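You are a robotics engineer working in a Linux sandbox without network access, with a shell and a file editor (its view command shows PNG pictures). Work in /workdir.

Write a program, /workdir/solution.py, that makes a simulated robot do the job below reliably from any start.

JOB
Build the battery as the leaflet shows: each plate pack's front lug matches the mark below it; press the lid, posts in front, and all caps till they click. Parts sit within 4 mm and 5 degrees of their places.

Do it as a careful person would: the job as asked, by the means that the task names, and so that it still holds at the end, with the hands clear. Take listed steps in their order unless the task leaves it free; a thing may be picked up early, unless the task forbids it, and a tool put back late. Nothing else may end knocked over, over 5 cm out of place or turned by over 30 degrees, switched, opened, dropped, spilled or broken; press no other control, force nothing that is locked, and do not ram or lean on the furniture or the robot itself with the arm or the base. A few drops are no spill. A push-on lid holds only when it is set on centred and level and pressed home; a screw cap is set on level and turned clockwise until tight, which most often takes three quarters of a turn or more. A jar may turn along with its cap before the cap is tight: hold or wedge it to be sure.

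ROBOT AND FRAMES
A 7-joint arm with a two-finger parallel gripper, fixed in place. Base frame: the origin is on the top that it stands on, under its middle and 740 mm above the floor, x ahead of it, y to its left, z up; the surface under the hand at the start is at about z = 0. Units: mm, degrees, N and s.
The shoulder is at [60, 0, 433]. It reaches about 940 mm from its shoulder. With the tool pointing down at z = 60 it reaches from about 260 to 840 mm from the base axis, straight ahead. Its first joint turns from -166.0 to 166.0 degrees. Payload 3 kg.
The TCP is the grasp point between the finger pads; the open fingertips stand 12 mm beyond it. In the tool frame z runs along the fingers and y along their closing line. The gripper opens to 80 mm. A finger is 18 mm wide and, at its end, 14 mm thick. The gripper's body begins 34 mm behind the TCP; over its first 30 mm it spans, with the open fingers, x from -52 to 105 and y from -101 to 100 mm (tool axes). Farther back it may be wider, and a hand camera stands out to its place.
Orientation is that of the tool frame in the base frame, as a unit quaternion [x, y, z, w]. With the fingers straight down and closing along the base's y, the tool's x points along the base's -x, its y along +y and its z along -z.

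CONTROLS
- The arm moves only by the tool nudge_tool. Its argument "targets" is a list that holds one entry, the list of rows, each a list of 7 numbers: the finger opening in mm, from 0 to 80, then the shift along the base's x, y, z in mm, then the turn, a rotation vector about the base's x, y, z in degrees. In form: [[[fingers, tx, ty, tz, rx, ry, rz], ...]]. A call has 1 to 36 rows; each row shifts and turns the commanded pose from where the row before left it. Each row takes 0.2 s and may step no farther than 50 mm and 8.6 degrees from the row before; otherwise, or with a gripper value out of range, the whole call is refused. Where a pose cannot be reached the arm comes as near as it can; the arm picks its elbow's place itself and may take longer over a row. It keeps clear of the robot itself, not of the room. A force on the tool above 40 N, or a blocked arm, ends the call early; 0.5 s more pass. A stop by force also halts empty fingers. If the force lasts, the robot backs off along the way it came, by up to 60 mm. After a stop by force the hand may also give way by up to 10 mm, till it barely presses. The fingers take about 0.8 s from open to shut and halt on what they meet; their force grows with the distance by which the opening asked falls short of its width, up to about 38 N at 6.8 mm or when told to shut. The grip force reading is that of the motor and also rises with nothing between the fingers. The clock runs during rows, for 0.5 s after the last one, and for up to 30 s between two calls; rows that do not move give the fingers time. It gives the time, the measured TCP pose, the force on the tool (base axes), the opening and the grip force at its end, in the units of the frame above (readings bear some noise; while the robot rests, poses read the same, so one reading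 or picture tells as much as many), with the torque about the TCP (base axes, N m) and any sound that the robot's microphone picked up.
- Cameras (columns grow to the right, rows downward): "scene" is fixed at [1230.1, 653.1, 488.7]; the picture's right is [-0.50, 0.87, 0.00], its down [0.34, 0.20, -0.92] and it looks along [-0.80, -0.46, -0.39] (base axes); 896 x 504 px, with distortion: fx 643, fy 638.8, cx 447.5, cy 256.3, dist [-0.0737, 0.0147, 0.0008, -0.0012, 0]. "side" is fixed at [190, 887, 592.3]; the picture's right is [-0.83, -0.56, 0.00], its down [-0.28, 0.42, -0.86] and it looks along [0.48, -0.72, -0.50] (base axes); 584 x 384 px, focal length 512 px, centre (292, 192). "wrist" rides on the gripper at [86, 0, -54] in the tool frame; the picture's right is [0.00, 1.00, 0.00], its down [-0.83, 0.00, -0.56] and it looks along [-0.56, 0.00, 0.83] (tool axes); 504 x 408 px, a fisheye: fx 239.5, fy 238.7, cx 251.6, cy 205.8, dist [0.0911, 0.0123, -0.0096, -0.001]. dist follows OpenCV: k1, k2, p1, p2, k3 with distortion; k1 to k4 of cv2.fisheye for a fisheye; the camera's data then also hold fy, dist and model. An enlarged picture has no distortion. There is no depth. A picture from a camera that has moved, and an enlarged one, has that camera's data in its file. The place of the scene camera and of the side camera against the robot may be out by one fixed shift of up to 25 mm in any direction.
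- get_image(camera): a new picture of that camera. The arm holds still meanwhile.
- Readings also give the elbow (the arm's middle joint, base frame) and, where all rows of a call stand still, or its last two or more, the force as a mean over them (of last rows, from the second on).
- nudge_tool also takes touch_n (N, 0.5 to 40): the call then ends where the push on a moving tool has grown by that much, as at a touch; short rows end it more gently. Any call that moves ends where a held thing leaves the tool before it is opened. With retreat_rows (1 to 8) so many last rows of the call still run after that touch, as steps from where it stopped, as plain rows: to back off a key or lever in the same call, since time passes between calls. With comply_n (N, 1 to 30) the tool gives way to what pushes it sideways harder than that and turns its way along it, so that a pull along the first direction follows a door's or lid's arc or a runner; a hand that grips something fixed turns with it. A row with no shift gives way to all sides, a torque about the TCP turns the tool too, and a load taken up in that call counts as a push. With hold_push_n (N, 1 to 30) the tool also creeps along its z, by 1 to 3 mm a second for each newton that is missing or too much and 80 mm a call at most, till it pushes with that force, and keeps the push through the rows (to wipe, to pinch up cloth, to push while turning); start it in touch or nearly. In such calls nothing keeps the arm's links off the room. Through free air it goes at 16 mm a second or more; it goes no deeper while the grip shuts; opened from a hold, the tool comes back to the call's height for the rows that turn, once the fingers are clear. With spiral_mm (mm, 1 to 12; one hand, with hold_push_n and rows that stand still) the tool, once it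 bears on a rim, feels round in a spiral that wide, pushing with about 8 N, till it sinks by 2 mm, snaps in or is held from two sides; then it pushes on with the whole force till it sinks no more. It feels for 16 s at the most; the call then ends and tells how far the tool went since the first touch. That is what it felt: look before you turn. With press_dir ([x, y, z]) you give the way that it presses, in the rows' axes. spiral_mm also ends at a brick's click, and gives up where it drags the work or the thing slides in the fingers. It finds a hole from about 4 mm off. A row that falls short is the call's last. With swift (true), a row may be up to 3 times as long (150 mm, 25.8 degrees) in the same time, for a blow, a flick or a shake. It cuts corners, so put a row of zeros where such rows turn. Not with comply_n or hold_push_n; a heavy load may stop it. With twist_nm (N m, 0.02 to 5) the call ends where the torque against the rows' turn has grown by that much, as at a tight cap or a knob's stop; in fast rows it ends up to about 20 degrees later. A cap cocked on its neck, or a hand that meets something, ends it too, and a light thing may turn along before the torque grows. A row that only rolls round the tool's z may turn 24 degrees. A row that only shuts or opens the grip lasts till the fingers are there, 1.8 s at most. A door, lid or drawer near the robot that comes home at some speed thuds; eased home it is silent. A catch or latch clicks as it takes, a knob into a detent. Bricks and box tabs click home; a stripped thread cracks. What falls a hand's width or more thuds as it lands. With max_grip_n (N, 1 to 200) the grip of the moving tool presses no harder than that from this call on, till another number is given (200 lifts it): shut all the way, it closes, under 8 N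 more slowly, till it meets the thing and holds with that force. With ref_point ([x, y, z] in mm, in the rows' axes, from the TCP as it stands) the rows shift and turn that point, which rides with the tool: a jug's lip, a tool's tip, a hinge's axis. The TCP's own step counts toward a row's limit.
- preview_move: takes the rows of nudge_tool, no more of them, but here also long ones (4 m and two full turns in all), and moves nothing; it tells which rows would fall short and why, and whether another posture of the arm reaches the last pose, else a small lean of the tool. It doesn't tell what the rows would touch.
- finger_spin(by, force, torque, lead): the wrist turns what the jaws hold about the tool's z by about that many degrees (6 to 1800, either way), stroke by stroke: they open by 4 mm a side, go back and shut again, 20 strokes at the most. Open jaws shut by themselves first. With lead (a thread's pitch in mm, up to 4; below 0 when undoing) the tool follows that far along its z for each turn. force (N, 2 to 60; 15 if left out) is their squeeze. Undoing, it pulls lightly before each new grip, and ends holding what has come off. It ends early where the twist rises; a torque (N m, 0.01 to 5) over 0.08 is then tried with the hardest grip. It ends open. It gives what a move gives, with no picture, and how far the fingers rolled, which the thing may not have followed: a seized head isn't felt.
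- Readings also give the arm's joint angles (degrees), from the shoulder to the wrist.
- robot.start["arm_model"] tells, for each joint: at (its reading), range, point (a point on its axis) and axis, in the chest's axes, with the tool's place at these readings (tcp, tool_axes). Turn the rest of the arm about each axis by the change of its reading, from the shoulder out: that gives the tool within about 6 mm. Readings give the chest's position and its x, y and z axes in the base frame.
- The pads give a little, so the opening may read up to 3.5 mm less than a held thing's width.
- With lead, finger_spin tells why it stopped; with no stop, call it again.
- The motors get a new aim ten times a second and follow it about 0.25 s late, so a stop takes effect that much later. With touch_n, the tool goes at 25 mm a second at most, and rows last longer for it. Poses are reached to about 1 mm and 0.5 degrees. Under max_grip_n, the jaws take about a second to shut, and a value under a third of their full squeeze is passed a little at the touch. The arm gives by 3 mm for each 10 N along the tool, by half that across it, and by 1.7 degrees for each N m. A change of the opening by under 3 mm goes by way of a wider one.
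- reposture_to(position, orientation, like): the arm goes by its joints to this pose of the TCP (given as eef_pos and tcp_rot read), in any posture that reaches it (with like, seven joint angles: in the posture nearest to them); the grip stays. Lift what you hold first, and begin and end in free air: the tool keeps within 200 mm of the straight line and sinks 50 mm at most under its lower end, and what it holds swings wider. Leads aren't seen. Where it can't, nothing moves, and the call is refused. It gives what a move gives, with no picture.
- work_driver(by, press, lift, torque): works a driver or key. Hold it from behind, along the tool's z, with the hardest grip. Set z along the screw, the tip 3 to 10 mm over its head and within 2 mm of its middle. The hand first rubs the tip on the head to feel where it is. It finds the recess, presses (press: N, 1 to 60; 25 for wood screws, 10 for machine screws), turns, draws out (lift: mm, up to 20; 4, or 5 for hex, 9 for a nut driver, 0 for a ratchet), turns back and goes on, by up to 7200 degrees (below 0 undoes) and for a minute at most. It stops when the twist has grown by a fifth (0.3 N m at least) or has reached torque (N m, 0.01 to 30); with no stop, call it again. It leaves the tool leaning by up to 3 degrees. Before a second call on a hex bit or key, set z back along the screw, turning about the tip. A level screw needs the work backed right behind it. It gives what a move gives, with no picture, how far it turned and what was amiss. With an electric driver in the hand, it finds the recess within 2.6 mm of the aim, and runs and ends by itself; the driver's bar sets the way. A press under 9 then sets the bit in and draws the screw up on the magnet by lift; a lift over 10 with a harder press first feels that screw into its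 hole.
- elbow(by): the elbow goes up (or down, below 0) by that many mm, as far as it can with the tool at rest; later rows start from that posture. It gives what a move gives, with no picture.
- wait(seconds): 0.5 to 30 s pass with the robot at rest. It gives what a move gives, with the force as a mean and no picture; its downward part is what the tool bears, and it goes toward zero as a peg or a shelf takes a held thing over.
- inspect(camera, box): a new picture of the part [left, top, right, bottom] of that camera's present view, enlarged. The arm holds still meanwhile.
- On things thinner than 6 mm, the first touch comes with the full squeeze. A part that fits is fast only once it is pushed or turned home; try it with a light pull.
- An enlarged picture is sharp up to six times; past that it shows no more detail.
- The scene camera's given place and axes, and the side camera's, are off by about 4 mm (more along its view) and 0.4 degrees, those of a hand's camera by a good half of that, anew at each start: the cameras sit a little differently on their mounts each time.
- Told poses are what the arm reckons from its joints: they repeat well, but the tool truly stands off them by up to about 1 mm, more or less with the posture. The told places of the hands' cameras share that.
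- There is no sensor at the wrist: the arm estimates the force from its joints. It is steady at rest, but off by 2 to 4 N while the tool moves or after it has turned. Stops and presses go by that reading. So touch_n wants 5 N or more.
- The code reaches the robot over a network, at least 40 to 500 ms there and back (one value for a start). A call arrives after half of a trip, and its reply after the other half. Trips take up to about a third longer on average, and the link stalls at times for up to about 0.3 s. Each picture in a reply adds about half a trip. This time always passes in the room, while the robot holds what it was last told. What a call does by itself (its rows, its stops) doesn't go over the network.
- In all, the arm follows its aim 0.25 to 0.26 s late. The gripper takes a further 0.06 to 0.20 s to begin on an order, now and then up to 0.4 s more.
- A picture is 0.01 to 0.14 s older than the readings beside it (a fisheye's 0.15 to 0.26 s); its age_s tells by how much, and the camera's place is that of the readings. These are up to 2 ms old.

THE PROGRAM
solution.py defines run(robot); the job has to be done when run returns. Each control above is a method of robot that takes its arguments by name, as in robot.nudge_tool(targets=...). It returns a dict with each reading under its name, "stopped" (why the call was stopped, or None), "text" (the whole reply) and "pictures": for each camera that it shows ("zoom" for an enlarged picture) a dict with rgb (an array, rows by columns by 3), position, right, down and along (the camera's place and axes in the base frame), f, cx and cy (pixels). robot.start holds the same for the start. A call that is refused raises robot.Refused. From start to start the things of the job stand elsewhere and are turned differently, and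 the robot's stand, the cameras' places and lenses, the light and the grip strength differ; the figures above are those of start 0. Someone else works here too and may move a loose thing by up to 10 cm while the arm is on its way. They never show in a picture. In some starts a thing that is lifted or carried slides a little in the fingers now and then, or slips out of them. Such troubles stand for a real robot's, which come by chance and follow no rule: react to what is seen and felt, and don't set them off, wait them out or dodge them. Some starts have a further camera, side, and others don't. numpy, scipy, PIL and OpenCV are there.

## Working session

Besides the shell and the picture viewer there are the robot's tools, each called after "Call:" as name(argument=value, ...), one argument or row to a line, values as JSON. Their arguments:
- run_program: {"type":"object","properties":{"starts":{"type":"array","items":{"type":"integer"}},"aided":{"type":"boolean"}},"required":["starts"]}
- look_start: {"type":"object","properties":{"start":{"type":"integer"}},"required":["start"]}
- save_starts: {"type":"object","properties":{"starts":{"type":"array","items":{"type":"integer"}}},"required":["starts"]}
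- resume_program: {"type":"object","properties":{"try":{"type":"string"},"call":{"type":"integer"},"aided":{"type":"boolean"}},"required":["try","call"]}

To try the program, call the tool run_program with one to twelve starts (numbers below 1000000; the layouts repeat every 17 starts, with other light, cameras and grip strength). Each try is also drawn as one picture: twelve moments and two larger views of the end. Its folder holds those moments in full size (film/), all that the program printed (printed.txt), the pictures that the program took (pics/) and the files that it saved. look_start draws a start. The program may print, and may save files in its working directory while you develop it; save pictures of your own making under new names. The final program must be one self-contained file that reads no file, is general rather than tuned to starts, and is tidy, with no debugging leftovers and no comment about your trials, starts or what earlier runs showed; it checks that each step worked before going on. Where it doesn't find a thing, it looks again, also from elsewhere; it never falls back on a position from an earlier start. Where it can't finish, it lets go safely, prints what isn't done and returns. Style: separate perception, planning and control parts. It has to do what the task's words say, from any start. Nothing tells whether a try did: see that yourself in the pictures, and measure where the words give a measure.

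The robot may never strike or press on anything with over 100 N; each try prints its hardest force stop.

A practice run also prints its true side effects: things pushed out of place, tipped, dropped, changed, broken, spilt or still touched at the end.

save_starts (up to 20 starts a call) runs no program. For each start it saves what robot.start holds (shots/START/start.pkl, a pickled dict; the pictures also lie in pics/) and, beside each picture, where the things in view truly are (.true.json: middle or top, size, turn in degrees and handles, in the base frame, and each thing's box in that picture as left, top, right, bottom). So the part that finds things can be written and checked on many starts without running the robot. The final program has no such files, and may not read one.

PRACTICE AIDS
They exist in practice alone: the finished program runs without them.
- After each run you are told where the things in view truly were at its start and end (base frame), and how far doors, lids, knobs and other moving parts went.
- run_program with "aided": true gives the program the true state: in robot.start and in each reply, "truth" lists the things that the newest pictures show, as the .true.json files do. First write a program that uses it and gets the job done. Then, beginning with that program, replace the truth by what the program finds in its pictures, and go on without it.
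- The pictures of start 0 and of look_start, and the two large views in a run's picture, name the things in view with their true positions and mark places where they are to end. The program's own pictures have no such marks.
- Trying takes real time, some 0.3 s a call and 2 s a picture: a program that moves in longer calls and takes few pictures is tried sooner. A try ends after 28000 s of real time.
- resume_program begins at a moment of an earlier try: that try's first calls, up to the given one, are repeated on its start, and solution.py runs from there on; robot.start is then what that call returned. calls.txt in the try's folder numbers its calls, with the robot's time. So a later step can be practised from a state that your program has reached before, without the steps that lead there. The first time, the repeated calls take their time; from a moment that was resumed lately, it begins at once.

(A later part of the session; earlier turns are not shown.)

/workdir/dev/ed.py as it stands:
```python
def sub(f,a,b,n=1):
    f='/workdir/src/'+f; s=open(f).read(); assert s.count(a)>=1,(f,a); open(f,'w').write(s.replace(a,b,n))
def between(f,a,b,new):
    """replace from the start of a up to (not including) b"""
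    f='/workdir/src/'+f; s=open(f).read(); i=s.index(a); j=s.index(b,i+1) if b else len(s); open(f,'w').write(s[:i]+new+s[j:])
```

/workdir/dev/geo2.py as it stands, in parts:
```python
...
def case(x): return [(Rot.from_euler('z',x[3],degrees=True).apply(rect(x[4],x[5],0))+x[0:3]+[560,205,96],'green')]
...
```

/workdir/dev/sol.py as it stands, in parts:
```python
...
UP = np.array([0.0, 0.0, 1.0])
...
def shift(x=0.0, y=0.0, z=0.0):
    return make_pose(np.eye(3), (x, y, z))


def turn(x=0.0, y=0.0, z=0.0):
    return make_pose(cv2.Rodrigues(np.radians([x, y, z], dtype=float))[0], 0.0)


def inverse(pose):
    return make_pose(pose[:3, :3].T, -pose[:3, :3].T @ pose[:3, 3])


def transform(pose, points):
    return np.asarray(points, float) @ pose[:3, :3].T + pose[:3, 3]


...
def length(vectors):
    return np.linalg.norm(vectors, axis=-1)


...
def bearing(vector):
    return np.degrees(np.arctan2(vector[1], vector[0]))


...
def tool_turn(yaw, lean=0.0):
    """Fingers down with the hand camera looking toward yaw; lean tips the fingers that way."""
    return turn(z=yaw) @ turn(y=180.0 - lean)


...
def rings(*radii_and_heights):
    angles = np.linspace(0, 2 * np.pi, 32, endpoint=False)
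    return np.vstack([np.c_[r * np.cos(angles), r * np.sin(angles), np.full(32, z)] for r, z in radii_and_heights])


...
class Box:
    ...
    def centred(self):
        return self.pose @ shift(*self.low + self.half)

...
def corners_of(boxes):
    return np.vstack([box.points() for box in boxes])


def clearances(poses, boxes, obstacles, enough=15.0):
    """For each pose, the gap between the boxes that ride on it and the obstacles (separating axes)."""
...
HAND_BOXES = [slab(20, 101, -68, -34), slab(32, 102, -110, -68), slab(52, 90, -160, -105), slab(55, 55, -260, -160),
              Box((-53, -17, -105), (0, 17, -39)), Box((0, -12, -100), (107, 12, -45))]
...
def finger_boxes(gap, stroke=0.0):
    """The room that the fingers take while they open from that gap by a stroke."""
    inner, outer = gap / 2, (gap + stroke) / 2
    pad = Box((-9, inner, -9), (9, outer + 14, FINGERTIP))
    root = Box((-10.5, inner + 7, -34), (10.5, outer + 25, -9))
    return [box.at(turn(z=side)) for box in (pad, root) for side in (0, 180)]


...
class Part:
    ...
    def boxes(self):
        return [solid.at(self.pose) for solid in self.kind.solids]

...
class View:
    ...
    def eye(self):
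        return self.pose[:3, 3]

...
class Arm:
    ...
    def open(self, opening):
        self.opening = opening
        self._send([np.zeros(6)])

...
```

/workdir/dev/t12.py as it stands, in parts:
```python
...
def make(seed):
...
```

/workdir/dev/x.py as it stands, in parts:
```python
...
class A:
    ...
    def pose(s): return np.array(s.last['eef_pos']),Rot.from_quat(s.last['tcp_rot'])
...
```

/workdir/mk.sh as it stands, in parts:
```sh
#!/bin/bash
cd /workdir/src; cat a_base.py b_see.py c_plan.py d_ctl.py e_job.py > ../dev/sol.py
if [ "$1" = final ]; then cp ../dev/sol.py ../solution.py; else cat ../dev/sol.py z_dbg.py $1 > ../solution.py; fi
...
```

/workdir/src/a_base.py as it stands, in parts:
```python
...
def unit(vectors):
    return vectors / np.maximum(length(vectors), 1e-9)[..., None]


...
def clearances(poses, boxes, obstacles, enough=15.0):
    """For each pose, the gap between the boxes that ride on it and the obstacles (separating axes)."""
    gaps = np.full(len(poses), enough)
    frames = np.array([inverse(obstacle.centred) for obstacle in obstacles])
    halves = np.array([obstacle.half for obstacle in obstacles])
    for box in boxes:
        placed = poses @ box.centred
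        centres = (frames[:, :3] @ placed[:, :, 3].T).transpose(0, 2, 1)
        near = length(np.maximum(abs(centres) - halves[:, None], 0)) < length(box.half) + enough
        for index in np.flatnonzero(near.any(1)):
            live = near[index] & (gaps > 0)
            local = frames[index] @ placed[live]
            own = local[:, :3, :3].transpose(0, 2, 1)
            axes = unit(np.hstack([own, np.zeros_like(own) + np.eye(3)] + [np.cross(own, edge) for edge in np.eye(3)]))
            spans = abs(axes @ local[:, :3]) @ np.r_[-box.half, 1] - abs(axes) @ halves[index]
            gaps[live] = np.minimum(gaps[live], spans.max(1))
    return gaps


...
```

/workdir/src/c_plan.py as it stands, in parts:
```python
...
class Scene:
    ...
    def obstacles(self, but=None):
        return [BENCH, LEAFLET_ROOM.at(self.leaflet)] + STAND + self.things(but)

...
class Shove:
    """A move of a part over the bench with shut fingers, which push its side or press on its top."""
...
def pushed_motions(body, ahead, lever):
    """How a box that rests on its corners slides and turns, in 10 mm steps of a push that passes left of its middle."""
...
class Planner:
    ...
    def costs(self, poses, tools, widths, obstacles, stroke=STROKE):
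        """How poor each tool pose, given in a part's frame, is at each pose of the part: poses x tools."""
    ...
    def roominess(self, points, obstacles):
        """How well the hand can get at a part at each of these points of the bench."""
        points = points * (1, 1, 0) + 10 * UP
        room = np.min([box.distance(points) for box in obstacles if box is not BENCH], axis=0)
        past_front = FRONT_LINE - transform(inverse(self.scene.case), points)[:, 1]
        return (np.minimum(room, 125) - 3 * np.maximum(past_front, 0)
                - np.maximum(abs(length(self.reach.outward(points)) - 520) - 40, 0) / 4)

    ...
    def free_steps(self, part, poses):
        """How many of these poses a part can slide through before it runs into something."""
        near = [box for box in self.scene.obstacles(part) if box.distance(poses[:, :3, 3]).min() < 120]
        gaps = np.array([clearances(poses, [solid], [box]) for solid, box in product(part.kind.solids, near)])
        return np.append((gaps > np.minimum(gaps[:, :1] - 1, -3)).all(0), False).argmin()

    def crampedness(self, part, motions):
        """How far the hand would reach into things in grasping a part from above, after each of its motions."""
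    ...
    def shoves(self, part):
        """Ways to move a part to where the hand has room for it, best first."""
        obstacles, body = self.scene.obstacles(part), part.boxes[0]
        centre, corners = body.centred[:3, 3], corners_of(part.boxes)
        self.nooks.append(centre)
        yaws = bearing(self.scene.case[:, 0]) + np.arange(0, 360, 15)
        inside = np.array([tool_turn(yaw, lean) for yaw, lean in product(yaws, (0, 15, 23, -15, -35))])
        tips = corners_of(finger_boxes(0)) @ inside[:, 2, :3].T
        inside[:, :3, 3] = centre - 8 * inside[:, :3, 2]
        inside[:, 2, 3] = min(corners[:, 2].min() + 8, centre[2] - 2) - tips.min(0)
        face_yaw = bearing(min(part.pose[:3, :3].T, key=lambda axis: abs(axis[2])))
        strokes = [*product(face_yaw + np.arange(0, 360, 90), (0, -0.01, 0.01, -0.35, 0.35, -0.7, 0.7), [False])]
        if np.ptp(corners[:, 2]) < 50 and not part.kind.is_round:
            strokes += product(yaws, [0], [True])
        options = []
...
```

```bash
cd /workdir/dev; cat > e1.py <<'E'
from ed import *
sub('c_plan.py','(0, 15, 23, -15, -35)','(0, 15, 24, -15, -35, -46)')
sub('a_base.py','''            axes = unit(np.hstack([own, np.zeros_like(own) + np.eye(3)] + [np.cross(own, edge) for edge in np.eye(3)]))
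''','''            crossed = [np.cross(own, edge) + 1e-7 for edge in np.eye(3)]
            axes = unit(np.hstack([own, np.zeros_like(own) + np.eye(3), *crossed]))
''')
E
python3 e1.py; cd ..; ./mk.sh; cd dev; F=$(grep -E "FAIL|LOOP" /tmp/bash_jobs.1000/826162cf26ff/stdout | cut -d' ' -f1 | tr '\n' ','); time timeout 570 python3 t12.py "[$F]" > mc2.txt;  sed 's/  */ /g; s/\. / /g; s/\.\]/]/g' mc2.txt | cut -c1-150
```

```text
62 direct 0 shoved 7
2 (30, 46) FAIL [ 35 -98]@99 [ 32 -80]@75 [527 284 8]
4 (27, 44) FAIL [306 46]@-9 [ 59 -205 8]
6 (30, 47) FAIL [-24 215]@-132 [704 123 8]
9 (30, 46) FAIL [369 216]@-42 [191 -12 8]
13 (30, 41) FAIL [ -9 -62]@-19 [ 558 -177 8]
16 (30, 46) FAIL [114 11]@34 [106 20]@77 [453 185 8]
24 (30, 46) FAIL [-65 63]@158 [625 142 8]
27 (30, 49) FAIL [ 80 168]@-76 [570 413 8]
28 (27, 44) FAIL [-50 -69]@119 [ 174 -561 8]
29 (30, 41) FAIL [-43 -67]@142 [ 586 -197 8]
32 (30, 46) FAIL [ 42 -64]@15 [517 269 8]
34 (30, 46) FAIL [108 2]@-76 [451 203 8]
36 (27, 44) FAIL [45 62]@-176 [ 43 -466 8]
45 (30, 41) FAIL [128 114]@-73 [130 130]@-114 [ 324 -215 8]
46 (30, 47) FAIL [-26 61]@3 [596 234 8]
51 (30, 49) FAIL [-70 -67]@34 [420 177 8]
52 (27, 44) FAIL [64 64]@26 [ 41 -447 8]
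54 (30, 47) FAIL [-57 216]@-25 [728 146 8]
59 (30, 49) FAIL [ 23 -69]@58 [513 176 8]
60 (27, 44) FAIL [-15 -65]@20 [ 170 -525 8]
61 (30, 41) FAIL [90 69]@-118 [ 395 -200 8]
62 (30, 47) FAIL [-18 66]@-27 [594 224 8]
65 (30, 46) FAIL [ 23 -63]@-20 [536 268 8]
68 (27, 44) FAIL [129 100]@-118 [ 5 -382 8]
69 (30, 41) FAIL [113 14]@-49 [ 417 -145 8]
77 (30, 41) FAIL [13 63]@-8 [ 454 -250 8]
78 (30, 47) FAIL [ 42 222]@-173 [-17 216]@-176 [-34 214]@144 [710 131 8]
81 (30, 46) FAIL [ 51 -78]@-32 [508 283 8]
83 (30, 49) FAIL [-51 -66]@-134 [439 179 8]
85 (30, 41) FAIL [-7 68]@-50 [ 464 -268 8]
87 (27, 45) FAIL [ 53 -62]@-166 [ 267 -458 8]
88 (30, 46) FAIL [-20 69]@-112 [580 136 8]
91 (30, 49) FAIL [ 52 174]@-65 [542 419 8]
93 (30, 41) FAIL [69 61]@12 [ 415 -209 8]
95 (27, 45) FAIL [131 141]@81 [ 64 -380 8]
98 (30, 46) FAIL [ 38 -69]@126 [521 273 8]
101 (30, 41) FAIL [178 42]@-28 [ 351 -120 8]
103 (27, 45) FAIL [-11 68]@-108 [ 137 -522 8]
107 (30, 49) LOOP [161 43]@-179 [181 44]@-178 [231 46]@-177 [211 45]@-177 [151 43]@-179
108 (27, 44) FAIL [ 87 159]@159 [ -54 -424 8]
111 (27, 45) FAIL [-77 -61]@-178 [-57 -60]@-177 [ 266 -567 8]
116 (27, 44) FAIL [-53 186]@-15 [ -81 -563 8]
122 (30, 46) FAIL [-1 61]@12 [560 144 8]
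128 (30, 46) FAIL [179 40]@156 [380 164 8]
129 (30, 46) FAIL [-10 -61]@-13 [569 266 8]
130 (30, 46) FAIL [36 62]@164 [523 142 8]
131 (30, 49) FAIL [67 68]@-136 [557 313 8]
141 (30, 41) FAIL [-70 67]@-139 [ 510 -312 8]
148 (27, 44) FAIL [109 38]@-94 [108 18]@-95 [ 87 -403 8]
149 (30, 41) FAIL [ 70 -70]@176 [ 507 -116 8]
154 (30, 46) FAIL [-12 64]@28 [571 141 8]
155 (30, 49) FAIL [ 61 171]@130 [550 416 8]
156 (27, 44) FAIL [-41 66]@-24 [ 39 -552 8]
157 (30, 41) FAIL [ -6 151]@142 [ 406 -326 8]
159 (27, 45) FAIL [ -6 172]@138 [ 33 -517 8]
real	5m0.656s
user	9m29.678s
sys	0m17.379s
```

```bash
cd /workdir/dev; cat > t13.py <<'E'
from t12 import *
def job2(seed):
    part,seats,sc,pl,aim,run=make(seed); obs=sc.obstacles(part); c=part.middle
    keys=list(product(range(0,360,15),range(-54,31,6),[(0,0)]+[tuple(p[:2].round()) for p in rings((9,0))[::8]]))
    T=np.array([tool_turn(bearing(sc.case[:,0])+y,l) for y,l,o in keys]); tips=corners_of(finger_boxes(0))@T[:,2,:3].T
    T[:,:3,3]=c-8*T[:,:3,2]+np.array([sc.case[:3,:2]@o for y,l,o in keys]); T[:,2,3]=5.6-tips.min(0)
    cost=pl.costs([np.eye(4)],T,np.zeros(len(T)),obs,stroke=0)[0]
    geo=(clearances(T,HAND_BOXES,obs)>2.5)&(clearances(T,finger_boxes(0),obs)>.4)
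    return f"{seed} {run[1]} {transform(inverse(sc.case),c)[:2].astype(int)} geo {geo.sum()} ok {np.isfinite(cost).sum()} "+(str(keys[cost.argmin()][:2]) if cost.min()<np.inf else '')
if __name__=='__main__':
    with Pool(2) as p: print(' | '.join(p.map(job2,[int(l.split()[0]) for l in open('mc2.txt') if 'FAIL' in l],1)))
E
time python3 t13.py | sed 's/  */ /g'
```

```text
2 46 [ 35 -98] geo 8 ok 5 (270, -42) | 4 44 [306 46] geo 11 ok 8 (210, -30) | 6 47 [-24 215] geo 115 ok 26 (105, 18) | 9 46 [369 215] geo 0 ok 0 | 13 41 [ -8 -62] geo 1 ok 0 | 16 46 [114 10] geo 21 ok 14 (165, 18) | 24 46 [-65 62] geo 2 ok 2 (270, 30) | 27 49 [ 79 168] geo 25 ok 0 | 28 44 [-50 -69] geo 15 ok 9 (210, -48) | 29 41 [-43 -67] geo 12 ok 8 (210, -48) | 32 46 [ 41 -63] geo 3 ok 1 (75, 30) | 34 46 [108 1] geo 14 ok 7 (180, 18) | 36 44 [44 61] geo 0 ok 0 | 45 41 [128 113] geo 16 ok 9 (90, 0) | 46 47 [-26 60] geo 1 ok 1 (270, 30) | 51 49 [-70 -67] geo 19 ok 5 (90, 24) | 52 44 [63 63] geo 1 ok 0 | 54 47 [-57 216] geo 105 ok 12 (90, 6) | 59 49 [ 22 -68] geo 6 ok 5 (120, 30) | 60 44 [-14 -65] geo 3 ok 0 | 61 41 [90 68] geo 21 ok 11 (105, -30) | 62 47 [-17 66] geo 5 ok 5 (255, 30) | 65 46 [ 22 -63] geo 3 ok 1 (75, 30) | 68 44 [128 100] geo 21 ok 20 (105, -18) | 69 41 [112 14] geo 13 ok 1 (180, 12) | 77 41 [13 62] geo 0 ok 0 | 78 47 [ 42 222] geo 81 ok 40 (105, 12) | 81 46 [ 51 -78] geo 1 ok 0 | 83 49 [-51 -66] geo 10 ok 4 (105, 30) | 85 41 [-7 68] geo 0 ok 0 | 87 45 [ 52 -61] geo 1 ok 0 | 88 46 [-20 68] geo 13 ok 12 (285, 30) | 91 49 [ 52 173] geo 25 ok 0 | 93 41 [69 61] geo 2 ok 0 | 95 45 [130 140] geo 6 ok 5 (90, 12) | 98 46 [ 38 -68] geo 4 ok 0 | 101 41 [178 42] geo 57 ok 52 (120, 12) | 103 45 [-11 68] geo 0 ok 0 | 108 44 [ 86 158] geo 7 ok 4 (255, -24) | 111 45 [-76 -61] geo 8 ok 3 (180, -36)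 | 116 44 [-52 186] geo 28 ok 12 (285, -24) | 122 46 [ 0 61] geo 1 ok 1 (270, 30) | 128 46 [178 39] geo 109 ok 96 (135, 12) | 129 46 [ -9 -61] geo 1 ok 0 | 130 46 [35 62] geo 1 ok 1 (270, 30) | 131 49 [66 67] geo 4 ok 4 (15, -36) | 141 41 [-70 67] geo 5 ok 5 (180, -30) | 148 44 [109 38] geo 18 ok 8 (90, -30) | 149 41 [ 69 -70] geo 0 ok 0 | 154 46 [-11 63] geo 3 ok 3 (270, 30) | 155 49 [ 60 170] geo 27 ok 0 | 156 44 [-41 65] geo 3 ok 3 (300, 30) | 157 41 [ -6 150] geo 0 ok 0 | 159 45 [ -6 172] geo 19 ok 11 (270, -24)
real	0m12.520s
user	0m19.876s
sys	0m3.540s
```

```bash
cd /workdir/dev; cat > e1.py <<'E'
from ed import *
between('c_plan.py','    def shoves(self, part):',None,'''    def shoves(self, part):
        """Ways to move a part to where the hand has room for it, best first."""
        centre, corners = part.boxes[0].centred[:3, 3], corners_of(part.boxes)
        self.nooks.append(centre)
        yaws = bearing(self.scene.case[:, 0]) + np.arange(0, 360, 15)
        tools = np.array([tool_turn(yaw, lean) for yaw, lean in product(yaws, range(-48, 31, 6))])
        tips = corners_of(finger_boxes(0)) @ tools[:, 2, :3].T
        tools[:, :3, 3] = centre - 8 * tools[:, :3, 2]
        tools[:, 2, 3] = min(corners[:, 2].min() + 8, centre[2] - 1.5) - tips.min(0)
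        if part.kind.is_round:
            strokes = product(yaws, (0, -0.01, 0.01), [False])
        else:
            face_yaw = bearing(min(part.pose[:3, :3].T, key=lambda axis: abs(axis[2])))
            strokes = [*product(face_yaw + np.arange(0, 360, 90), (0, -0.35, 0.35, -0.7, 0.7), [False])]
            if np.ptp(corners[:, 2]) < 50:
                strokes += product(yaws, [0], [True])
        options = [option for stroke in strokes for option in self._shoves(part, tools, *stroke)]
        return [shove for _, shove in sorted(options, key=lambda option: option[0])[:20]]

    def _shoves(self, part, tools, yaw, share, presses):
        """Pairs of cost and shove toward a yaw, off the part's middle by a share of its half width."""
        obstacles, body = self.scene.obstacles(part), part.boxes[0]
        centre, (ahead, aside) = body.centred[:3, 3], turn(z=yaw)[:3, :2].T
        lever = share * ((corners_of(part.boxes) - centre) @ aside * np.sign(share)).max()
        motions = pushed_motions(body, ahead, lever)
        motions = motions[:self.free_steps(part, motions @ part.pose)]
        tools = shift(*(lever + 8 * np.sign(share)) * aside) @ tools
        while (touches := clearances(tools, finger_boxes(0), part.boxes) < 3).any():
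            tools[touches, :3, 3] += 2 * (UP if presses else -ahead)
        tools = tools[np.isfinite(self.costs([shift()], tools, np.zeros(len(tools)), obstacles, stroke=0)[0])]
        if len(motions) < 3 or not len(tools):
            return []
        tools = tools[::len(tools) // 50 + 1]
        finger = tools[:, :, 3].mean(0)
        shifts = (motions @ finger - finger)[:, :3]
        costs = self.costs([shift(*way) for way in shifts], tools, np.zeros(len(tools)), obstacles, stroke=0)
        costs = np.maximum.accumulate(costs)
        ends = (motions @ np.append(centre, 1))[:, :3]
        totals = (costs.min(1) / 2 + self.crampedness(part, motions) - self.roominess(ends, obstacles) / 8
                  + sum(np.maximum(40 - length(ends - nook), 0) for nook in self.nooks))
        shifts += 0 if presses else 4 * ahead
        return [(totals[end], Shove(tools[costs[end].argmin()], shifts[1:end + 1], presses, motions[end] @ part.pose))
                for end in range(2, len(totals)) if totals[end] < np.inf]


''')
E
python3 e1.py; cd ..; ./mk.sh; cd dev; F=$(grep -E "FAIL|LOOP" mc2.txt | cut -d' ' -f1 | tr '\n' ','); time timeout 1500 python3 t12.py "[$F]" > mc3.txt;  sed 's/  */ /g; s/\. / /g; s/\.\]/]/g' mc3.txt | cut -c1-150
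```

```text
55 direct 0 shoved 25
2 (30, 46) FAIL [ 35 -98]@99 [ 40 -79]@98 [ 54 -65]@97 [505 270 8]
9 (30, 46) FAIL [369 216]@-42 [191 -12 8]
13 (30, 41) FAIL [ -9 -62]@-19 [ 558 -177 8]
27 (30, 49) FAIL [ 80 168]@-76 [570 413 8]
28 (27, 44) FAIL [-50 -69]@119 [ 0 -67]@123 [ 172 -511 8]
29 (30, 41) FAIL [-43 -67]@142 [ 586 -197 8]
32 (30, 46) FAIL [ 42 -64]@15 [517 269 8]
36 (27, 44) FAIL [45 62]@-176 [ 43 -466 8]
45 (30, 41) FAIL [128 114]@-73 [129 134]@-74 [ 322 -220 8]
52 (27, 44) FAIL [64 64]@26 [ 41 -447 8]
60 (27, 44) FAIL [-15 -65]@20 [ 170 -525 8]
61 (30, 41) FAIL [90 69]@-118 [61 76]@-116 [ 410 -226 8]
65 (30, 46) FAIL [ 23 -63]@-20 [ 3 -63]@-21 [556 268 8]
68 (27, 44) FAIL [129 100]@-118 [129 140]@-120 [ -35 -381 8]
77 (30, 41) FAIL [13 63]@-8 [ 454 -250 8]
85 (30, 41) FAIL [-7 68]@-50 [ 464 -268 8]
87 (27, 45) FAIL [ 53 -62]@-166 [ 267 -458 8]
91 (30, 49) FAIL [ 52 174]@-65 [542 419 8]
93 (30, 41) FAIL [69 61]@12 [ 415 -209 8]
95 (27, 45) FAIL [131 141]@81 [ 64 -380 8]
98 (30, 46) FAIL [ 38 -69]@126 [ 18 -69]@124 [ -2 -69]@123 [561 273 8]
103 (27, 45) FAIL [-11 68]@-108 [ 137 -522 8]
108 (27, 44) FAIL [ 87 159]@159 [ 58 166]@159 [ 96 157]@160 [116 157]@160 [136 152]@161 [ -47 -375 8]
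129 (30, 46) FAIL [-10 -61]@-13 [569 266 8]
131 (30, 49) FAIL [67 68]@-136 [557 313 8]
141 (30, 41) FAIL [-70 67]@-139 [ 510 -312 8]
149 (30, 41) FAIL [ 70 -70]@176 [ 507 -116 8]
155 (30, 49) FAIL [ 61 171]@130 [550 416 8]
156 (27, 44) FAIL [-41 66]@-24 [-21 66]@-25 [ 39 -532 8]
157 (30, 41) FAIL [ -6 151]@142 [ 406 -326 8]
real	6m54.779s
user	13m0.467s
sys	0m21.166s
```

```bash
cd /workdir && ls && wc -l src/*.py && cat mk.sh sum.sh hear.sh && cat src/x2.py src/z_dbg.py
```

```text
__pycache__
dev
hear.sh
mk.sh
pics
runs
shots
solution.py
src
src_v1
src_v2
src_v3
src_v4
start0
sum.sh
   368 src/a_base.py
   471 src/b_see.py
   517 src/c_plan.py
   129 src/d_ctl.py
   430 src/e_job.py
    16 src/x1.py
    24 src/x2.py
   100 src/z_dbg.py
  2055 total
#!/bin/bash
cd /workdir/src; cat a_base.py b_see.py c_plan.py d_ctl.py e_job.py > ../dev/sol.py
if [ "$1" = final ]; then cp ../dev/sol.py ../solution.py; else cat ../dev/sol.py z_dbg.py $1 > ../solution.py; fi
python3 -m py_compile ../solution.py
#!/bin/bash
for d in $(ls -dv /workdir/runs/$1_start${2:-*}); do f=$d/printed.txt; echo "== $(basename $d) $(grep -c '^DONE' $f) done; $(grep -c aimerr $f) aimerr; $(grep -c ' repos ' $f) repos; $(grep ^real $f)"; grep -E "setback|Not done|CRASH|Error|limit|blocked|fit_fallen|REST|DROP|NOPLAN|SHOVE|left the|preview|CHOSE.*tilt [1-9]${X:+|$X}" $f | sed -E 's/ q\[[^]]*\] e\[[^]]*\]//; s/ nudge//; s/  +/ /g; s/the commanded pose.*//' | uniq | cut -c1-${W:-190} | head -${H:-30}; done
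#!/bin/bash
for d in $(ls -dv /workdir/runs/$1_start*); do echo -n "$(basename $d): "; grep -o "'heard': '[^']*'" $d/printed.txt | cut -d"'" -f4 | sed 's/snap/s/' | tr '\n' '|'; echo; done

# fault injection for practice: let go at a random row of a carry
import random as _rd
_P = {"plate pack": 0.3, "lid": 0.5, "vent cap": 0.5, "plus post cap": 0.7}
_ji2 = Job.insert
def _jins2(s, target):
    k = s.load.kind; arm = s.arm
    if "rng" not in _S: _S["rng"] = _rd.Random(int(abs(s.scene.case[:3, 3]).sum() * 1000)); _S["drops"] = 0
    if _S["rng"].random() < _P[k.name] and _S.get("last") != len(s.scene.built):
        _S["last"] = len(s.scene.built)
        rows = arm._rows(sum(s.route(s.peek_pose(k, s.load.pose, target, True), arm.gap), []), 42) + [np.zeros(6)]
        n = min(_S["rng"].randrange(len(rows)), 33); T = arm._targets(rows[:n + 2])
        for r in T[0][n:]: r[0] = min(80, s.grasp.width + 14)
        arm._read(arm.robot.nudge_tool(targets=T)); arm.aim = arm.pose; arm.opening = arm.gap
        print("DROP", k.name, "at", (transform(inverse(s.scene.case), transform(arm.pose, s.load.middle)) + 96 * UP).round())
        raise Setback("dropped")
    _ji2(s, target)
Job.insert = _jins2
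_jf2 = Job.fasten
def _jfast2(s, part, due):
    if part.kind is POST_CAP and _S["rng"].random() < 0.5:
        s.arm.press_home(due); s.arm.push(s.arm.aim[2, 3] - s.arm.pose[2, 3]); s.arm.push(-5); s.arm.feel(-5 * UP, stride=1); print("DROP pulled")
    _jf2(s, part, due)
Job.fasten = _jfast2


# ---- practice wrapper (not part of the final program) ----
import pickle as _pk, time as _tm, traceback as _tb
np.set_printoptions(precision=2, suppress=True, linewidth=200)
_S = {"truth": [], "n": 0, "log": [], "tcp": None}
_NAMES = {"plate pack": "plate pack", "lid": "battery lid", "vent cap": "vent cap", "plus post cap": "plus post cap"}
def _near(name, p):
    L = [t for t in _S["truth"] if t["name"] == _NAMES.get(name, name)]
    return min(L, key=lambda t: length(np.array(t["centre"]) - p)) if L else None
def _cmp(kind, pose):
    m = Part(kind, pose).middle; t = _near(kind.name, m)
    s = f"{kind.name} mid {m.round(1)} yaw {bearing(pose[:, 0]):.1f} tilt {tilt(pose):.1f}"
    return s + (f" | ERR {(m - t['centre']).round(1)} true yaw {t['yaw']} tilt {t['tilt']}" if t else "")
class _Robot:
    def __init__(s, r): s.r = r; s.start = r.start; s.Refused = r.Refused; _S["truth"] = r.start.get("truth", [])
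    def __getattr__(s, name):
        def f(**k):
            _S["n"] += 1
            r = getattr(s.r, name)(**k)
            if r.get("truth"): _S["truth"] = r["truth"]
            if "eef_pos" in r:
                ex = {a: b for a, b in r.items() if a not in ("stopped", "text", "time", "eef_pos", "tcp_rot", "ft_force", "moment", "finger_gap", "grasp_force", "joint angles", "elbow", "chest position", "chest axes", "pictures", "truth", "mean force", "stops so far") and not a.startswith(("joints allow", "stopped in"))}
                st = (r["stopped"] or "").replace("the force on the tool changed by as much as was asked; the commanded pose now lies on the row's line, as far along as the tool got", "TOUCH")
                h = ""
                if r["grasp_force"] > 3 and r["finger_gap"] > 3 and _S["truth"]:
                    T = make_pose(Rotation.from_quat(r["tcp_rot"]).as_matrix(), r["eef_pos"])
                    L = _S.get("job") and _S["job"].load
                    t = L and _near(L.kind.name, transform(T, L.middle))
                    if t: h = f"held {transform(inverse(T), t['centre']).round(1)} tilt {t['tilt']}"
                print(f"  #{_S['n']} t{r['time']} {name[:5]} n{len(k.get('targets', [[]])[0])} {r['eef_pos']} F{r['ft_force']} g{r['finger_gap']}/{r['grasp_force']} q{[int(j) for j in r['joint angles']]} e{[int(j) for j in r['elbow']]} {h} {st} {ex or ''}")
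            elif name == "preview_move" and "short" in r["text"]: print(f"  #{_S['n']} preview", r["text"][:150])
            return r
        return f
def _wrap(name, show):
    g = globals()[name]
    def f(*a, **k):
        t0 = _tm.time(); keep = _pk.dumps(_flat(a)); r = g(*a, **k)
        print(f"{name}[{len(_S['log'])}] @{_S['n']} ({_tm.time() - t0:.1f}s)", show(a, r)); _S["log"].append((name, keep, _S["truth"], _S["n"]))
        return r
    globals()[name] = f
def _flat(a):
    if isinstance(a, (list, tuple)): return [_flat(b) for b in a]
    if isinstance(a, View):
        d = dict(a.__dict__); d["image"] = None; d["screens"] = _flat(a.screens); return {"View": d}
    if isinstance(a, Box): return {"Box": (a.low, a.high, a.pose)}
    if isinstance(a, Shape): return {"Shape": "case" if a is CASE_SHAPE else "lid"}
    if isinstance(a, Kind): return {"Kind": a.name}
    if isinstance(a, Part): return {"Part": (a.kind.name, a.pose)}
    return a
_vi = View.__init__
def _vinit(s, picture, mount=np.eye(4), gains=None):
    _vi(s, picture, mount, gains); s.n = _S["n"]; s.gains = neutral_gains(picture["rgb"]) if gains is None else gains
View.__init__ = _vinit
_wrap("spot_case", lambda a, r: [(round(l, 2), p[:2, 3].round(), round(bearing(p[:, 0]))) for l, p in r])
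_wrap("calibrate", lambda a, r: f"case {r[0][:3, 3]} yaw {bearing(r[0][:, 0]):.2f} mount {difference(np.eye(4), r[1])} support {r[2]:.2f}")
_wrap("locate_leaflet", lambda a, r: difference(a[1] @ turn(x=-35), r).round())
_wrap("read_marks", lambda a, r: r)
_wrap("spot_parts", lambda a, r: f"{len(a[0])} views, {len(r[0])} of {len(a[3])} in place, {len(r[1])} others" + "".join("\n      " + _cmp(p.kind, p.pose) for p in r[1]))
_wrap("fit_fallen", lambda a, r: f"support {r[1]:.2f} " + _cmp(a[1].kind, r[0]))
_wrap("fit_resting", lambda a, r: f"views {len(a[0])} support {r[1]:.2f} " + _cmp(a[1].kind, r[0]))
_wrap("fit_held", lambda a, r: f"support {r[1]:.2f} slide {difference(np.eye(4), r[0] @ inverse(a[2].pose))} " + _cmp(a[2].kind, a[1] @ r[0]))
_wrap("fit_fixture", lambda a, r: f"support {r[1]:.2f} moved {difference(a[2], r[0] @ a[2])[[0, 1, 5]]}")
_ji, _jc, _jn = Job.__init__, Job.choose, Job.insert
def _jinit(s, r): _ji(s, r); _S["job"] = s
def _jchoose(s, p, transfers):
    seats = _S["seats"]
    t0 = _tm.process_time(); sc = s.scene; kind = p.kind
    _S["log"].append(("choose", _pk.dumps(_flat([sc.loose.index(p), list(seats), sc.case, sc.fixtures, sc.supplied, sc.loose, sc.built, s.arm.aim, s.planner.tried, sc.leaflet])), _S["truth"], _S["n"]))
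    i = len(_S['log']) - 1; t = _jc(s, p, transfers)
    h = f"[{i}] ({_tm.process_time() - t0:.0f}s) {kind.name} at {(transform(inverse(sc.case), p.middle) + 96 * UP).round()} tilt {tilt(p.pose):.0f} to {bearing((inverse(sc.case) @ p.pose)[:, 2]):.0f}"
    if t:
        g = t.grasp; print(f"CHOSE{h} {'ROUGH ' * g.is_rough}w{g.width} p{g.point} cost {g.cost:.0f} take {s.reach.polar(t.source @ g.take).round()[1:]} {'seat' if t.rest is None else 'REST %.0f' % tilt(t.rest)} {s.reach.polar(t.target @ g.hold).round()[1:]}")
    else: print(f"NOPLAN{h}")
    return t
_jm = Job.move_one
def _jmove(s, k, seats): _S["seats"] = seats; return _jm(s, k, seats)
Job.move_one = _jmove
def _sbinit(s, m): Exception.__init__(s, m); print("setback:", m)
Setback.__init__ = _sbinit
_js = Job.shove
def _jshove(s, p):
    t0 = _tm.process_time(); p0 = Part(p.kind, p.pose); r = _js(s, p); print(f"SHOVE {r} by {((p.middle - p0.middle) @ s.scene.case[:3, :3]).round()} turn {difference(p0.pose, p.pose)[5]:.0f} ({_tm.process_time() - t0:.0f}s)"); return r
Job.shove = _jshove
def _jinsert(s, t):
    k = s.load.kind; _jn(s, t); print("DONE", k.name)
Job.__init__, Job.choose, Job.insert = _jinit, _jchoose, _jinsert
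_sd = Arm._send
def _send(s, rows, **k):
    r = _sd(s, rows, **k); e = difference(s.aim, s.pose)
    if length(e[:2]) > 1.5 or length(e[3:]) > 0.8: print("   aimerr", e.round(1))
    return r
Arm._send = _send
for _n, _f in globals().get("_EXTRA", {}).items(): _wrap(_n, _f)
_run = run
def run(robot):
    t0 = _tm.time()
    try: _run(_Robot(robot))
    except Exception: print("CRASH", _tb.format_exc())
    _pk.dump(_S["log"], open("log.pkl", "wb")); print("real", round(_tm.time() - t0), "cpu", round(_tm.process_time())); print(" " * 3000)
```

```bash
cd /workdir && cat src/a_base.py
```

```text
"""Builds the battery: six plate packs, the lid, six vent caps and the plus post cap.

Units are mm, degrees and N.  A pose is a 4 x 4 matrix in the base frame unless said otherwise.
The file runs from geometry and part models through perception, planning and control to the job.
"""
from contextlib import suppress
from copy import copy
from dataclasses import dataclass, field
from functools import lru_cache
from itertools import combinations, islice, product

import cv2
import numpy as np
from scipy.ndimage import gaussian_filter1d
from scipy.optimize import minimize
from scipy.spatial.transform import Rotation


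class Setback(Exception):
    """A step did not work; it may work after another look."""


class Deadlock(Setback):
    """There is nothing to try as things are seen to stand."""


# =============================================================================================
# Geometry
# =============================================================================================

UP = np.array([0.0, 0.0, 1.0])


def make_pose(rotation, position):
    pose = np.eye(4)
    pose[:3, :3], pose[:3, 3] = rotation, position
    return pose


def shift(x=0.0, y=0.0, z=0.0):
    return make_pose(np.eye(3), (x, y, z))


def turn(x=0.0, y=0.0, z=0.0):
    return make_pose(cv2.Rodrigues(np.radians([x, y, z], dtype=float))[0], 0.0)


def inverse(pose):
    return make_pose(pose[:3, :3].T, -pose[:3, :3].T @ pose[:3, 3])


def transform(pose, points):
    return np.asarray(points, float) @ pose[:3, :3].T + pose[:3, 3]


def displaced(pose, frame, step):
    """The pose shifted by step[:3] and turned by step[3:6], along and about the axes of frame."""
    return frame @ shift(*step[:3]) @ turn(*step[3:6]) @ inverse(frame) @ pose


def difference(start, goal):
    """Shift and rotation vector, in base axes, that lead from one pose to the other."""
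    rotation = Rotation.from_matrix(goal[:3, :3] @ start[:3, :3].T)
    return np.r_[goal[:3, 3] - start[:3, 3], rotation.as_rotvec(degrees=True)]


def advanced(pose, step):
    """The pose after a shift and a turn about its own origin, both in base axes."""
    return displaced(pose, shift(*pose[:3, 3]), step)


def length(vectors):
    return np.linalg.norm(vectors, axis=-1)


def unit(vectors):
    return vectors / np.maximum(length(vectors), 1e-9)[..., None]


def dot(first, second):
    return (first * second).sum(-1)


def bearing(vector):
    return np.degrees(np.arctan2(vector[1], vector[0]))


def tilt(pose):
    return np.degrees(np.arccos(np.clip(pose[2, 2], -1, 1)))


def tool_turn(yaw, lean=0.0):
    """Fingers down with the hand camera looking toward yaw; lean tips the fingers that way."""
    return turn(z=yaw) @ turn(y=180.0 - lean)


def rectangle(half_x, half_y, z):
    return np.array([(half_x, half_y, z), (-half_x, half_y, z), (-half_x, -half_y, z), (half_x, -half_y, z)])


def rings(*radii_and_heights):
    angles = np.linspace(0, 2 * np.pi, 32, endpoint=False)
    return np.vstack([np.c_[r * np.cos(angles), r * np.sin(angles), np.full(32, z)] for r, z in radii_and_heights])


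@dataclass(eq=False)
class Box:
    low: tuple
    high: tuple
    pose: np.ndarray = field(default_factory=lambda: np.eye(4))

    def at(self, pose):
        return Box(self.low, self.high, pose @ self.pose)

    def grown(self, margin):
        return Box(np.subtract(self.low, margin), np.add(self.high, margin), self.pose)

    @property
    def half(self):
        return np.subtract(self.high, self.low) / 2

    @property
    def centred(self):
        return self.pose @ shift(*self.low + self.half)

    def points(self, spacing=np.inf):
        """A lattice through the box; its corners if no spacing is given."""
        axes = [np.linspace(a, b, 2 + int((b - a) / spacing)) for a, b in zip(self.low, self.high)]
        return transform(self.pose, np.stack(np.meshgrid(*axes), -1).reshape(-1, 3))

    def distance(self, points):
        local = transform(inverse(self.pose), points)
        beyond = np.maximum(self.low - local, local - self.high)
        return length(np.maximum(beyond, 0)) + np.minimum(beyond.max(-1), 0)

    def hides(self, eye, points):
        eye, points = transform(inverse(self.pose), eye), transform(inverse(self.pose), points)
        crossings = (np.array([self.low, self.high])[:, None] - eye) / (points - eye + 1e-9)
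        enters, leaves = crossings.min(0).max(1), crossings.max(0).min(1)
        return (enters < leaves) & (enters < 1) & (leaves > 0)


def slab(half_x, half_y, bottom, top):
    return Box((-half_x, -half_y, bottom), (half_x, half_y, top))


def corners_of(boxes):
    return np.vstack([box.points() for box in boxes])


def clearances(poses, boxes, obstacles, enough=15.0):
    """For each pose, the gap between the boxes that ride on it and the obstacles (separating axes)."""
    gaps = np.full(len(poses), enough)
    frames = np.array([inverse(obstacle.centred) for obstacle in obstacles])
    halves = np.array([obstacle.half for obstacle in obstacles])
    for box in boxes:
        placed = poses @ box.centred
        centres = (frames[:, :3] @ placed[:, :, 3].T).transpose(0, 2, 1)
        near = length(np.maximum(abs(centres) - halves[:, None], 0)) < length(box.half) + enough
        for index in np.flatnonzero(near.any(1)):
            live = near[index] & (gaps > 0)
            local = frames[index] @ placed[live]
            own = local[:, :3, :3].transpose(0, 2, 1)
            crossed = [np.cross(own, edge) + 1e-7 for edge in np.eye(3)]
            axes = unit(np.hstack([own, np.zeros_like(own) + np.eye(3), *crossed]))
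            spans = abs(axes @ local[:, :3]) @ np.r_[-box.half, 1] - abs(axes) @ halves[index]
            gaps[live] = np.minimum(gaps[live], spans.max(1))
    return gaps


# =============================================================================================
# Models of the parts and the robot
# =============================================================================================

@dataclass(eq=False)
class Shape:
    """What can be seen of a thing, in its own frame."""
    outlines: list                              # (corners of a convex body, its colour)
    lines: list = field(default_factory=list)   # (start, end, "ridge" or "step")
    solids: list = field(default_factory=list)  # boxes that hide the features behind them

    @property
    def corners(self):
        return np.vstack([corners for corners, _ in self.outlines])


@dataclass(eq=False)
class Pinch:
    """A place on a part for the pads: they close along the frame's y and come best from its z."""
    frame: np.ndarray
    width: float
    cost: float = 0.0
    skews: tuple = (0,)     # angles by which the pads may meet the faces askew
    can_seat: bool = True   # False where a press from here would cock the part


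@dataclass(eq=False)
class Kind:
    """A sort of loose part.  Its origin is the middle of its foot, z is up and -y the front."""
    name: str
    shape: Shape
    landmarks: list       # (colour, middle) of its coloured patches
    solids: list
    pinches: list
    rests: list           # (turn in which it may be let go on the bench, turn into which it settles)
    entry: float          # how far it goes into its seat
    peek: tuple           # where it is held to be seen with its seat: back, aside and over the mouth
    pressed: tuple = None   # the height at which fingertips press it till it clicks, and their gap
    holder: list = field(default_factory=list)   # the piece of rack or tray in which it is supplied
    supply_height: float = 0.0
    is_round: bool = False

    @property
    def clicks(self):
        return self.pressed is not None

    @property
    def bounds(self):
        corners = corners_of(self.solids)
        return Box(corners.min(0), corners.max(0))

    @property
    def spins(self):
        """The turns that make no difference to it."""
        return np.array([turn(z=angle) for angle in range(0, 360, 15 if self.is_round else 360)])


# The case's origin is the middle of its rim; the marks are on its -y wall.
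RIM_HEIGHT = 96.0
CELL_PITCH = 24.5
CELLS = (np.arange(6) - 2.5) * CELL_PITCH
CASE_BODY = slab(75.2, 43.5, -76, 0)
CASE_WALLS = ([slab(0.8, 43, -76, 0).at(shift(x=x)) for x in np.arange(-3, 4) * CELL_PITCH]
              + [slab(75, 1, -76, 0).at(shift(y=y)) for y in (-42, 42)])
CASE_JIG = [slab(85, 53, -RIM_HEIGHT, -74), slab(101, 54, -RIM_HEIGHT, -91), slab(97, 42, -RIM_HEIGHT, -88)]
CASE_SHAPE = Shape(
    outlines=[(np.vstack([rectangle(74.7, 43.0, 0), rectangle(75.2, 43.5, -0.5), rectangle(75.2, 43.5, -80)]), "green"),
              (rectangle(72.75, 41.0, -0.4), "dark")],
    lines=[((x, -38, -0.4), (x, 38, -0.4), "green ridge") for x in CELLS[1:] - CELL_PITCH / 2],
    solids=[slab(105, 58, -RIM_HEIGHT, -74)])
MARK_DEPTH = 13.0
PACK_DEPTH = 84.0
LID_DEPTH = 5.5

LUG_OFFSET = 18.2
LUG_HEIGHT = 91.0
LUG = np.vstack([rectangle(x, y, z) for z in (81.0, 99.7) for x, y in ((7.5, 3.2), (6.0, 4.7))]
                + [rectangle(6.0, 3.2, 101.2)])
PACK = Kind(
    "plate pack",
    Shape(outlines=[(LUG - (0, LUG_OFFSET, 0), "red"), (LUG + (0, LUG_OFFSET, 0), "blue")],
          lines=[((x, y, 6), (x, y, 70), "ridge") for x in (-10, 10) for y in (-24, -12, 0, 12, 24)]
          + [((x, -34, 2), (x, 34, 2), "step") for x in (-10, 10)],
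          solids=[slab(9, 37, 3, 76)]),
    landmarks=[("red", (0, -LUG_OFFSET, LUG_HEIGHT)), ("blue", (0, LUG_OFFSET, LUG_HEIGHT))],
    solids=[slab(10, 39, 0, 75.5), slab(10, 28, 75, 81)]
    + [slab(7.5, 4.7, 81, 101.2).at(shift(y=y)) for y in (-LUG_OFFSET, LUG_OFFSET)],
    pinches=[Pinch(shift(z=92), 45.8), Pinch(shift(z=95), 45.8, 6)]
    + [Pinch(shift(0, y, 93), 9.4, 60) for y in (-LUG_OFFSET, LUG_OFFSET)]
    + [Pinch(shift(0, y, z) @ turn(z=90), 20, 40) for y in (-28, 28) for z in (70, 42, 14)],
    rests=[(way, way) for way in (turn(), turn(y=90), turn(y=-90), turn(x=90), turn(x=-90))],
    entry=PACK_DEPTH, peek=(0, 0, 32), supply_height=6,
    holder=[slab(37, 48, -6, 0)] + [slab(1.3, 43.5, 0, 25).at(shift(x=x)) for x in (-13.2, 13.2)]
    + [slab(14.5, 1.3, 0, 25).at(shift(y=y)) for y in (-42.2, 42.2)])

PLUS_POST = np.array([-58.3, -33.2, 28.6])
MINUS_POST = PLUS_POST * (-1, 1, 1)
POST_RING = rings((12.0, -0.8), (12.0, 0))
VENT_FOOT = 33.0
LID = Kind(
    "lid",
    Shape(outlines=[(slab(79.2, 47.6, 0, 28.2).points(), "dark"),
                    (POST_RING + PLUS_POST, "red"), (POST_RING + MINUS_POST, "blue")]
          + [(rings((4.8, 42.2))[::2] + (x, 0, 0), "dark") for x in CELLS],
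          solids=[slab(73, 14, 28, 41)] + [slab(5, 5, 0, 13).at(shift(*post)) for post in (PLUS_POST, MINUS_POST)]),
    landmarks=[("red", PLUS_POST), ("blue", MINUS_POST)],
    solids=[slab(79.2, 47.6, 0, 28.2), slab(73.5, 14, 28, 43)]
    + [slab(5, 5, 0, 12).at(shift(*post)) for post in (PLUS_POST, MINUS_POST)],
    pinches=[Pinch(shift(x, 0, 37), 28, abs(x) * 0.8, skews=(0, -6, 6, -12, 12), can_seat=abs(x) < 20)
             for x in (0, -16, 16, -40, 40)],
    rests=[(turn(), turn())],
    entry=LID_DEPTH, peek=(45, 0, 32), pressed=(28.2, 40))

CAP_RESTS = [(turn(y=side * let_go), turn(y=side * settled))
             for side in (1, -1) for let_go, settled in ((90, 90), (112.5, 90))] + [(turn(), turn())]
VENT_CAP = Kind(
    "vent cap",
    Shape(outlines=[(rings((7.6, 10), (7.6, 24.6), (6.4, 26)), "yellow"),
                    (rings((3.4, 0), (4.5, 2), (4.5, 10)), "yellow")]),
    landmarks=[("yellow", (0, 0, 18))],
    solids=[slab(7.4, 7.4, 10, 26), slab(4.4, 4.4, 0, 10)],
    pinches=[Pinch(shift(z=19.5), 14.9), Pinch(shift(z=23), 14.9, 8), Pinch(shift(z=15), 14.9, 8)],
    rests=CAP_RESTS,
    entry=10, peek=(0, 28, 26), pressed=(26, 1), is_round=True, supply_height=8,
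    holder=[slab(20, 20, -8, 10), slab(36, 20, -8, -3)])

POST_CAP = Kind(
    "plus post cap",
    Shape(outlines=[(rings((9.45, 0), (9.45, 18.3), (7.7, 20)), "red")]),
    landmarks=[("red", (0, 0, 10))],
    solids=[slab(9.4, 9.4, 0, 20)],
    pinches=[Pinch(shift(z=13), 18.9), Pinch(shift(z=16), 18.9, 8), Pinch(shift(z=8), 18.9, 8)],
    rests=CAP_RESTS + [(turn(y=angle), turn()) for angle in (-22.5, 22.5)],
    entry=12, peek=(0, 28, 28), pressed=(20, 1), is_round=True)

PARTS_LIST = {PACK: 6, LID: 1, VENT_CAP: 6, POST_CAP: 1}

HAND_BOXES = [slab(20, 101, -68, -34), slab(32, 102, -110, -68), slab(52, 90, -160, -105), slab(55, 55, -260, -160),
              Box((-53, -17, -105), (0, 17, -39)), Box((0, -12, -100), (107, 12, -45))]
FINGERTIP = 12.0
FOREARM = slab(60, 130, -260, 60)     # about the wrist; z runs along the forearm and y along the hinge
BENCH = slab(2000, 2000, -500, 0)
LEAFLET_ROOM = Box((-380, -5, 0), (380, 400, 340))
STAND = [Box((-230, -135, 0), (140, 230, 102)), slab(80, 80, 0, 500).at(shift(x=50))]


def leaflet_pose(case, distance=160, yaw=0):
    """The lower edge of the leaflet's board, which leans back at some distance behind the case."""
    return case @ shift(0, distance, -RIM_HEIGHT) @ turn(z=yaw) @ turn(x=-35)


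def finger_boxes(gap, stroke=0.0):
    """The room that the fingers take while they open from that gap by a stroke."""
    inner, outer = gap / 2, (gap + stroke) / 2
    pad = Box((-9, inner, -9), (9, outer + 14, FINGERTIP))
    root = Box((-10.5, inner + 7, -34), (10.5, outer + 25, -9))
    return [box.at(turn(z=side)) for box in (pad, root) for side in (0, 180)]


@dataclass(eq=False)
class Part:
    kind: Kind
    pose: np.ndarray
    known: bool = True    # False until a close look has shown how it lies
    failures: int = 0     # how often picking it up has gone wrong

    @property
    def boxes(self):
        return [solid.at(self.pose) for solid in self.kind.solids]

    @property
    def middle(self):
        return self.kind.bounds.at(self.pose).centred[:3, 3]

    @property
    def region(self):
        """Points that a picture has to take in to show its outlines."""
        corners = self.kind.shape.corners
        return Box(corners.min(0), corners.max(0), self.pose).grown(8).points(40)

    @property
    def landmarks(self):
        return transform(self.pose, [point for _, point in self.kind.landmarks])

    @property
    def landmark(self):
        return self.landmarks.mean(0)

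    def turned(self, rotation):
        """Its pose with another orientation and the landmarks' middle in the same place."""
        return make_pose(rotation[:3, :3], self.landmark) @ shift(*-transform(inverse(self.pose), self.landmark))

    def is_at(self, pose, distance, angle):
        axes = [2] if self.kind.is_round else [0, 2]
        return (length(self.landmark - Part(self.kind, pose).landmark) < distance
                and dot(self.pose.T[axes], pose.T[axes]).min() > np.cos(np.radians(angle)))
```

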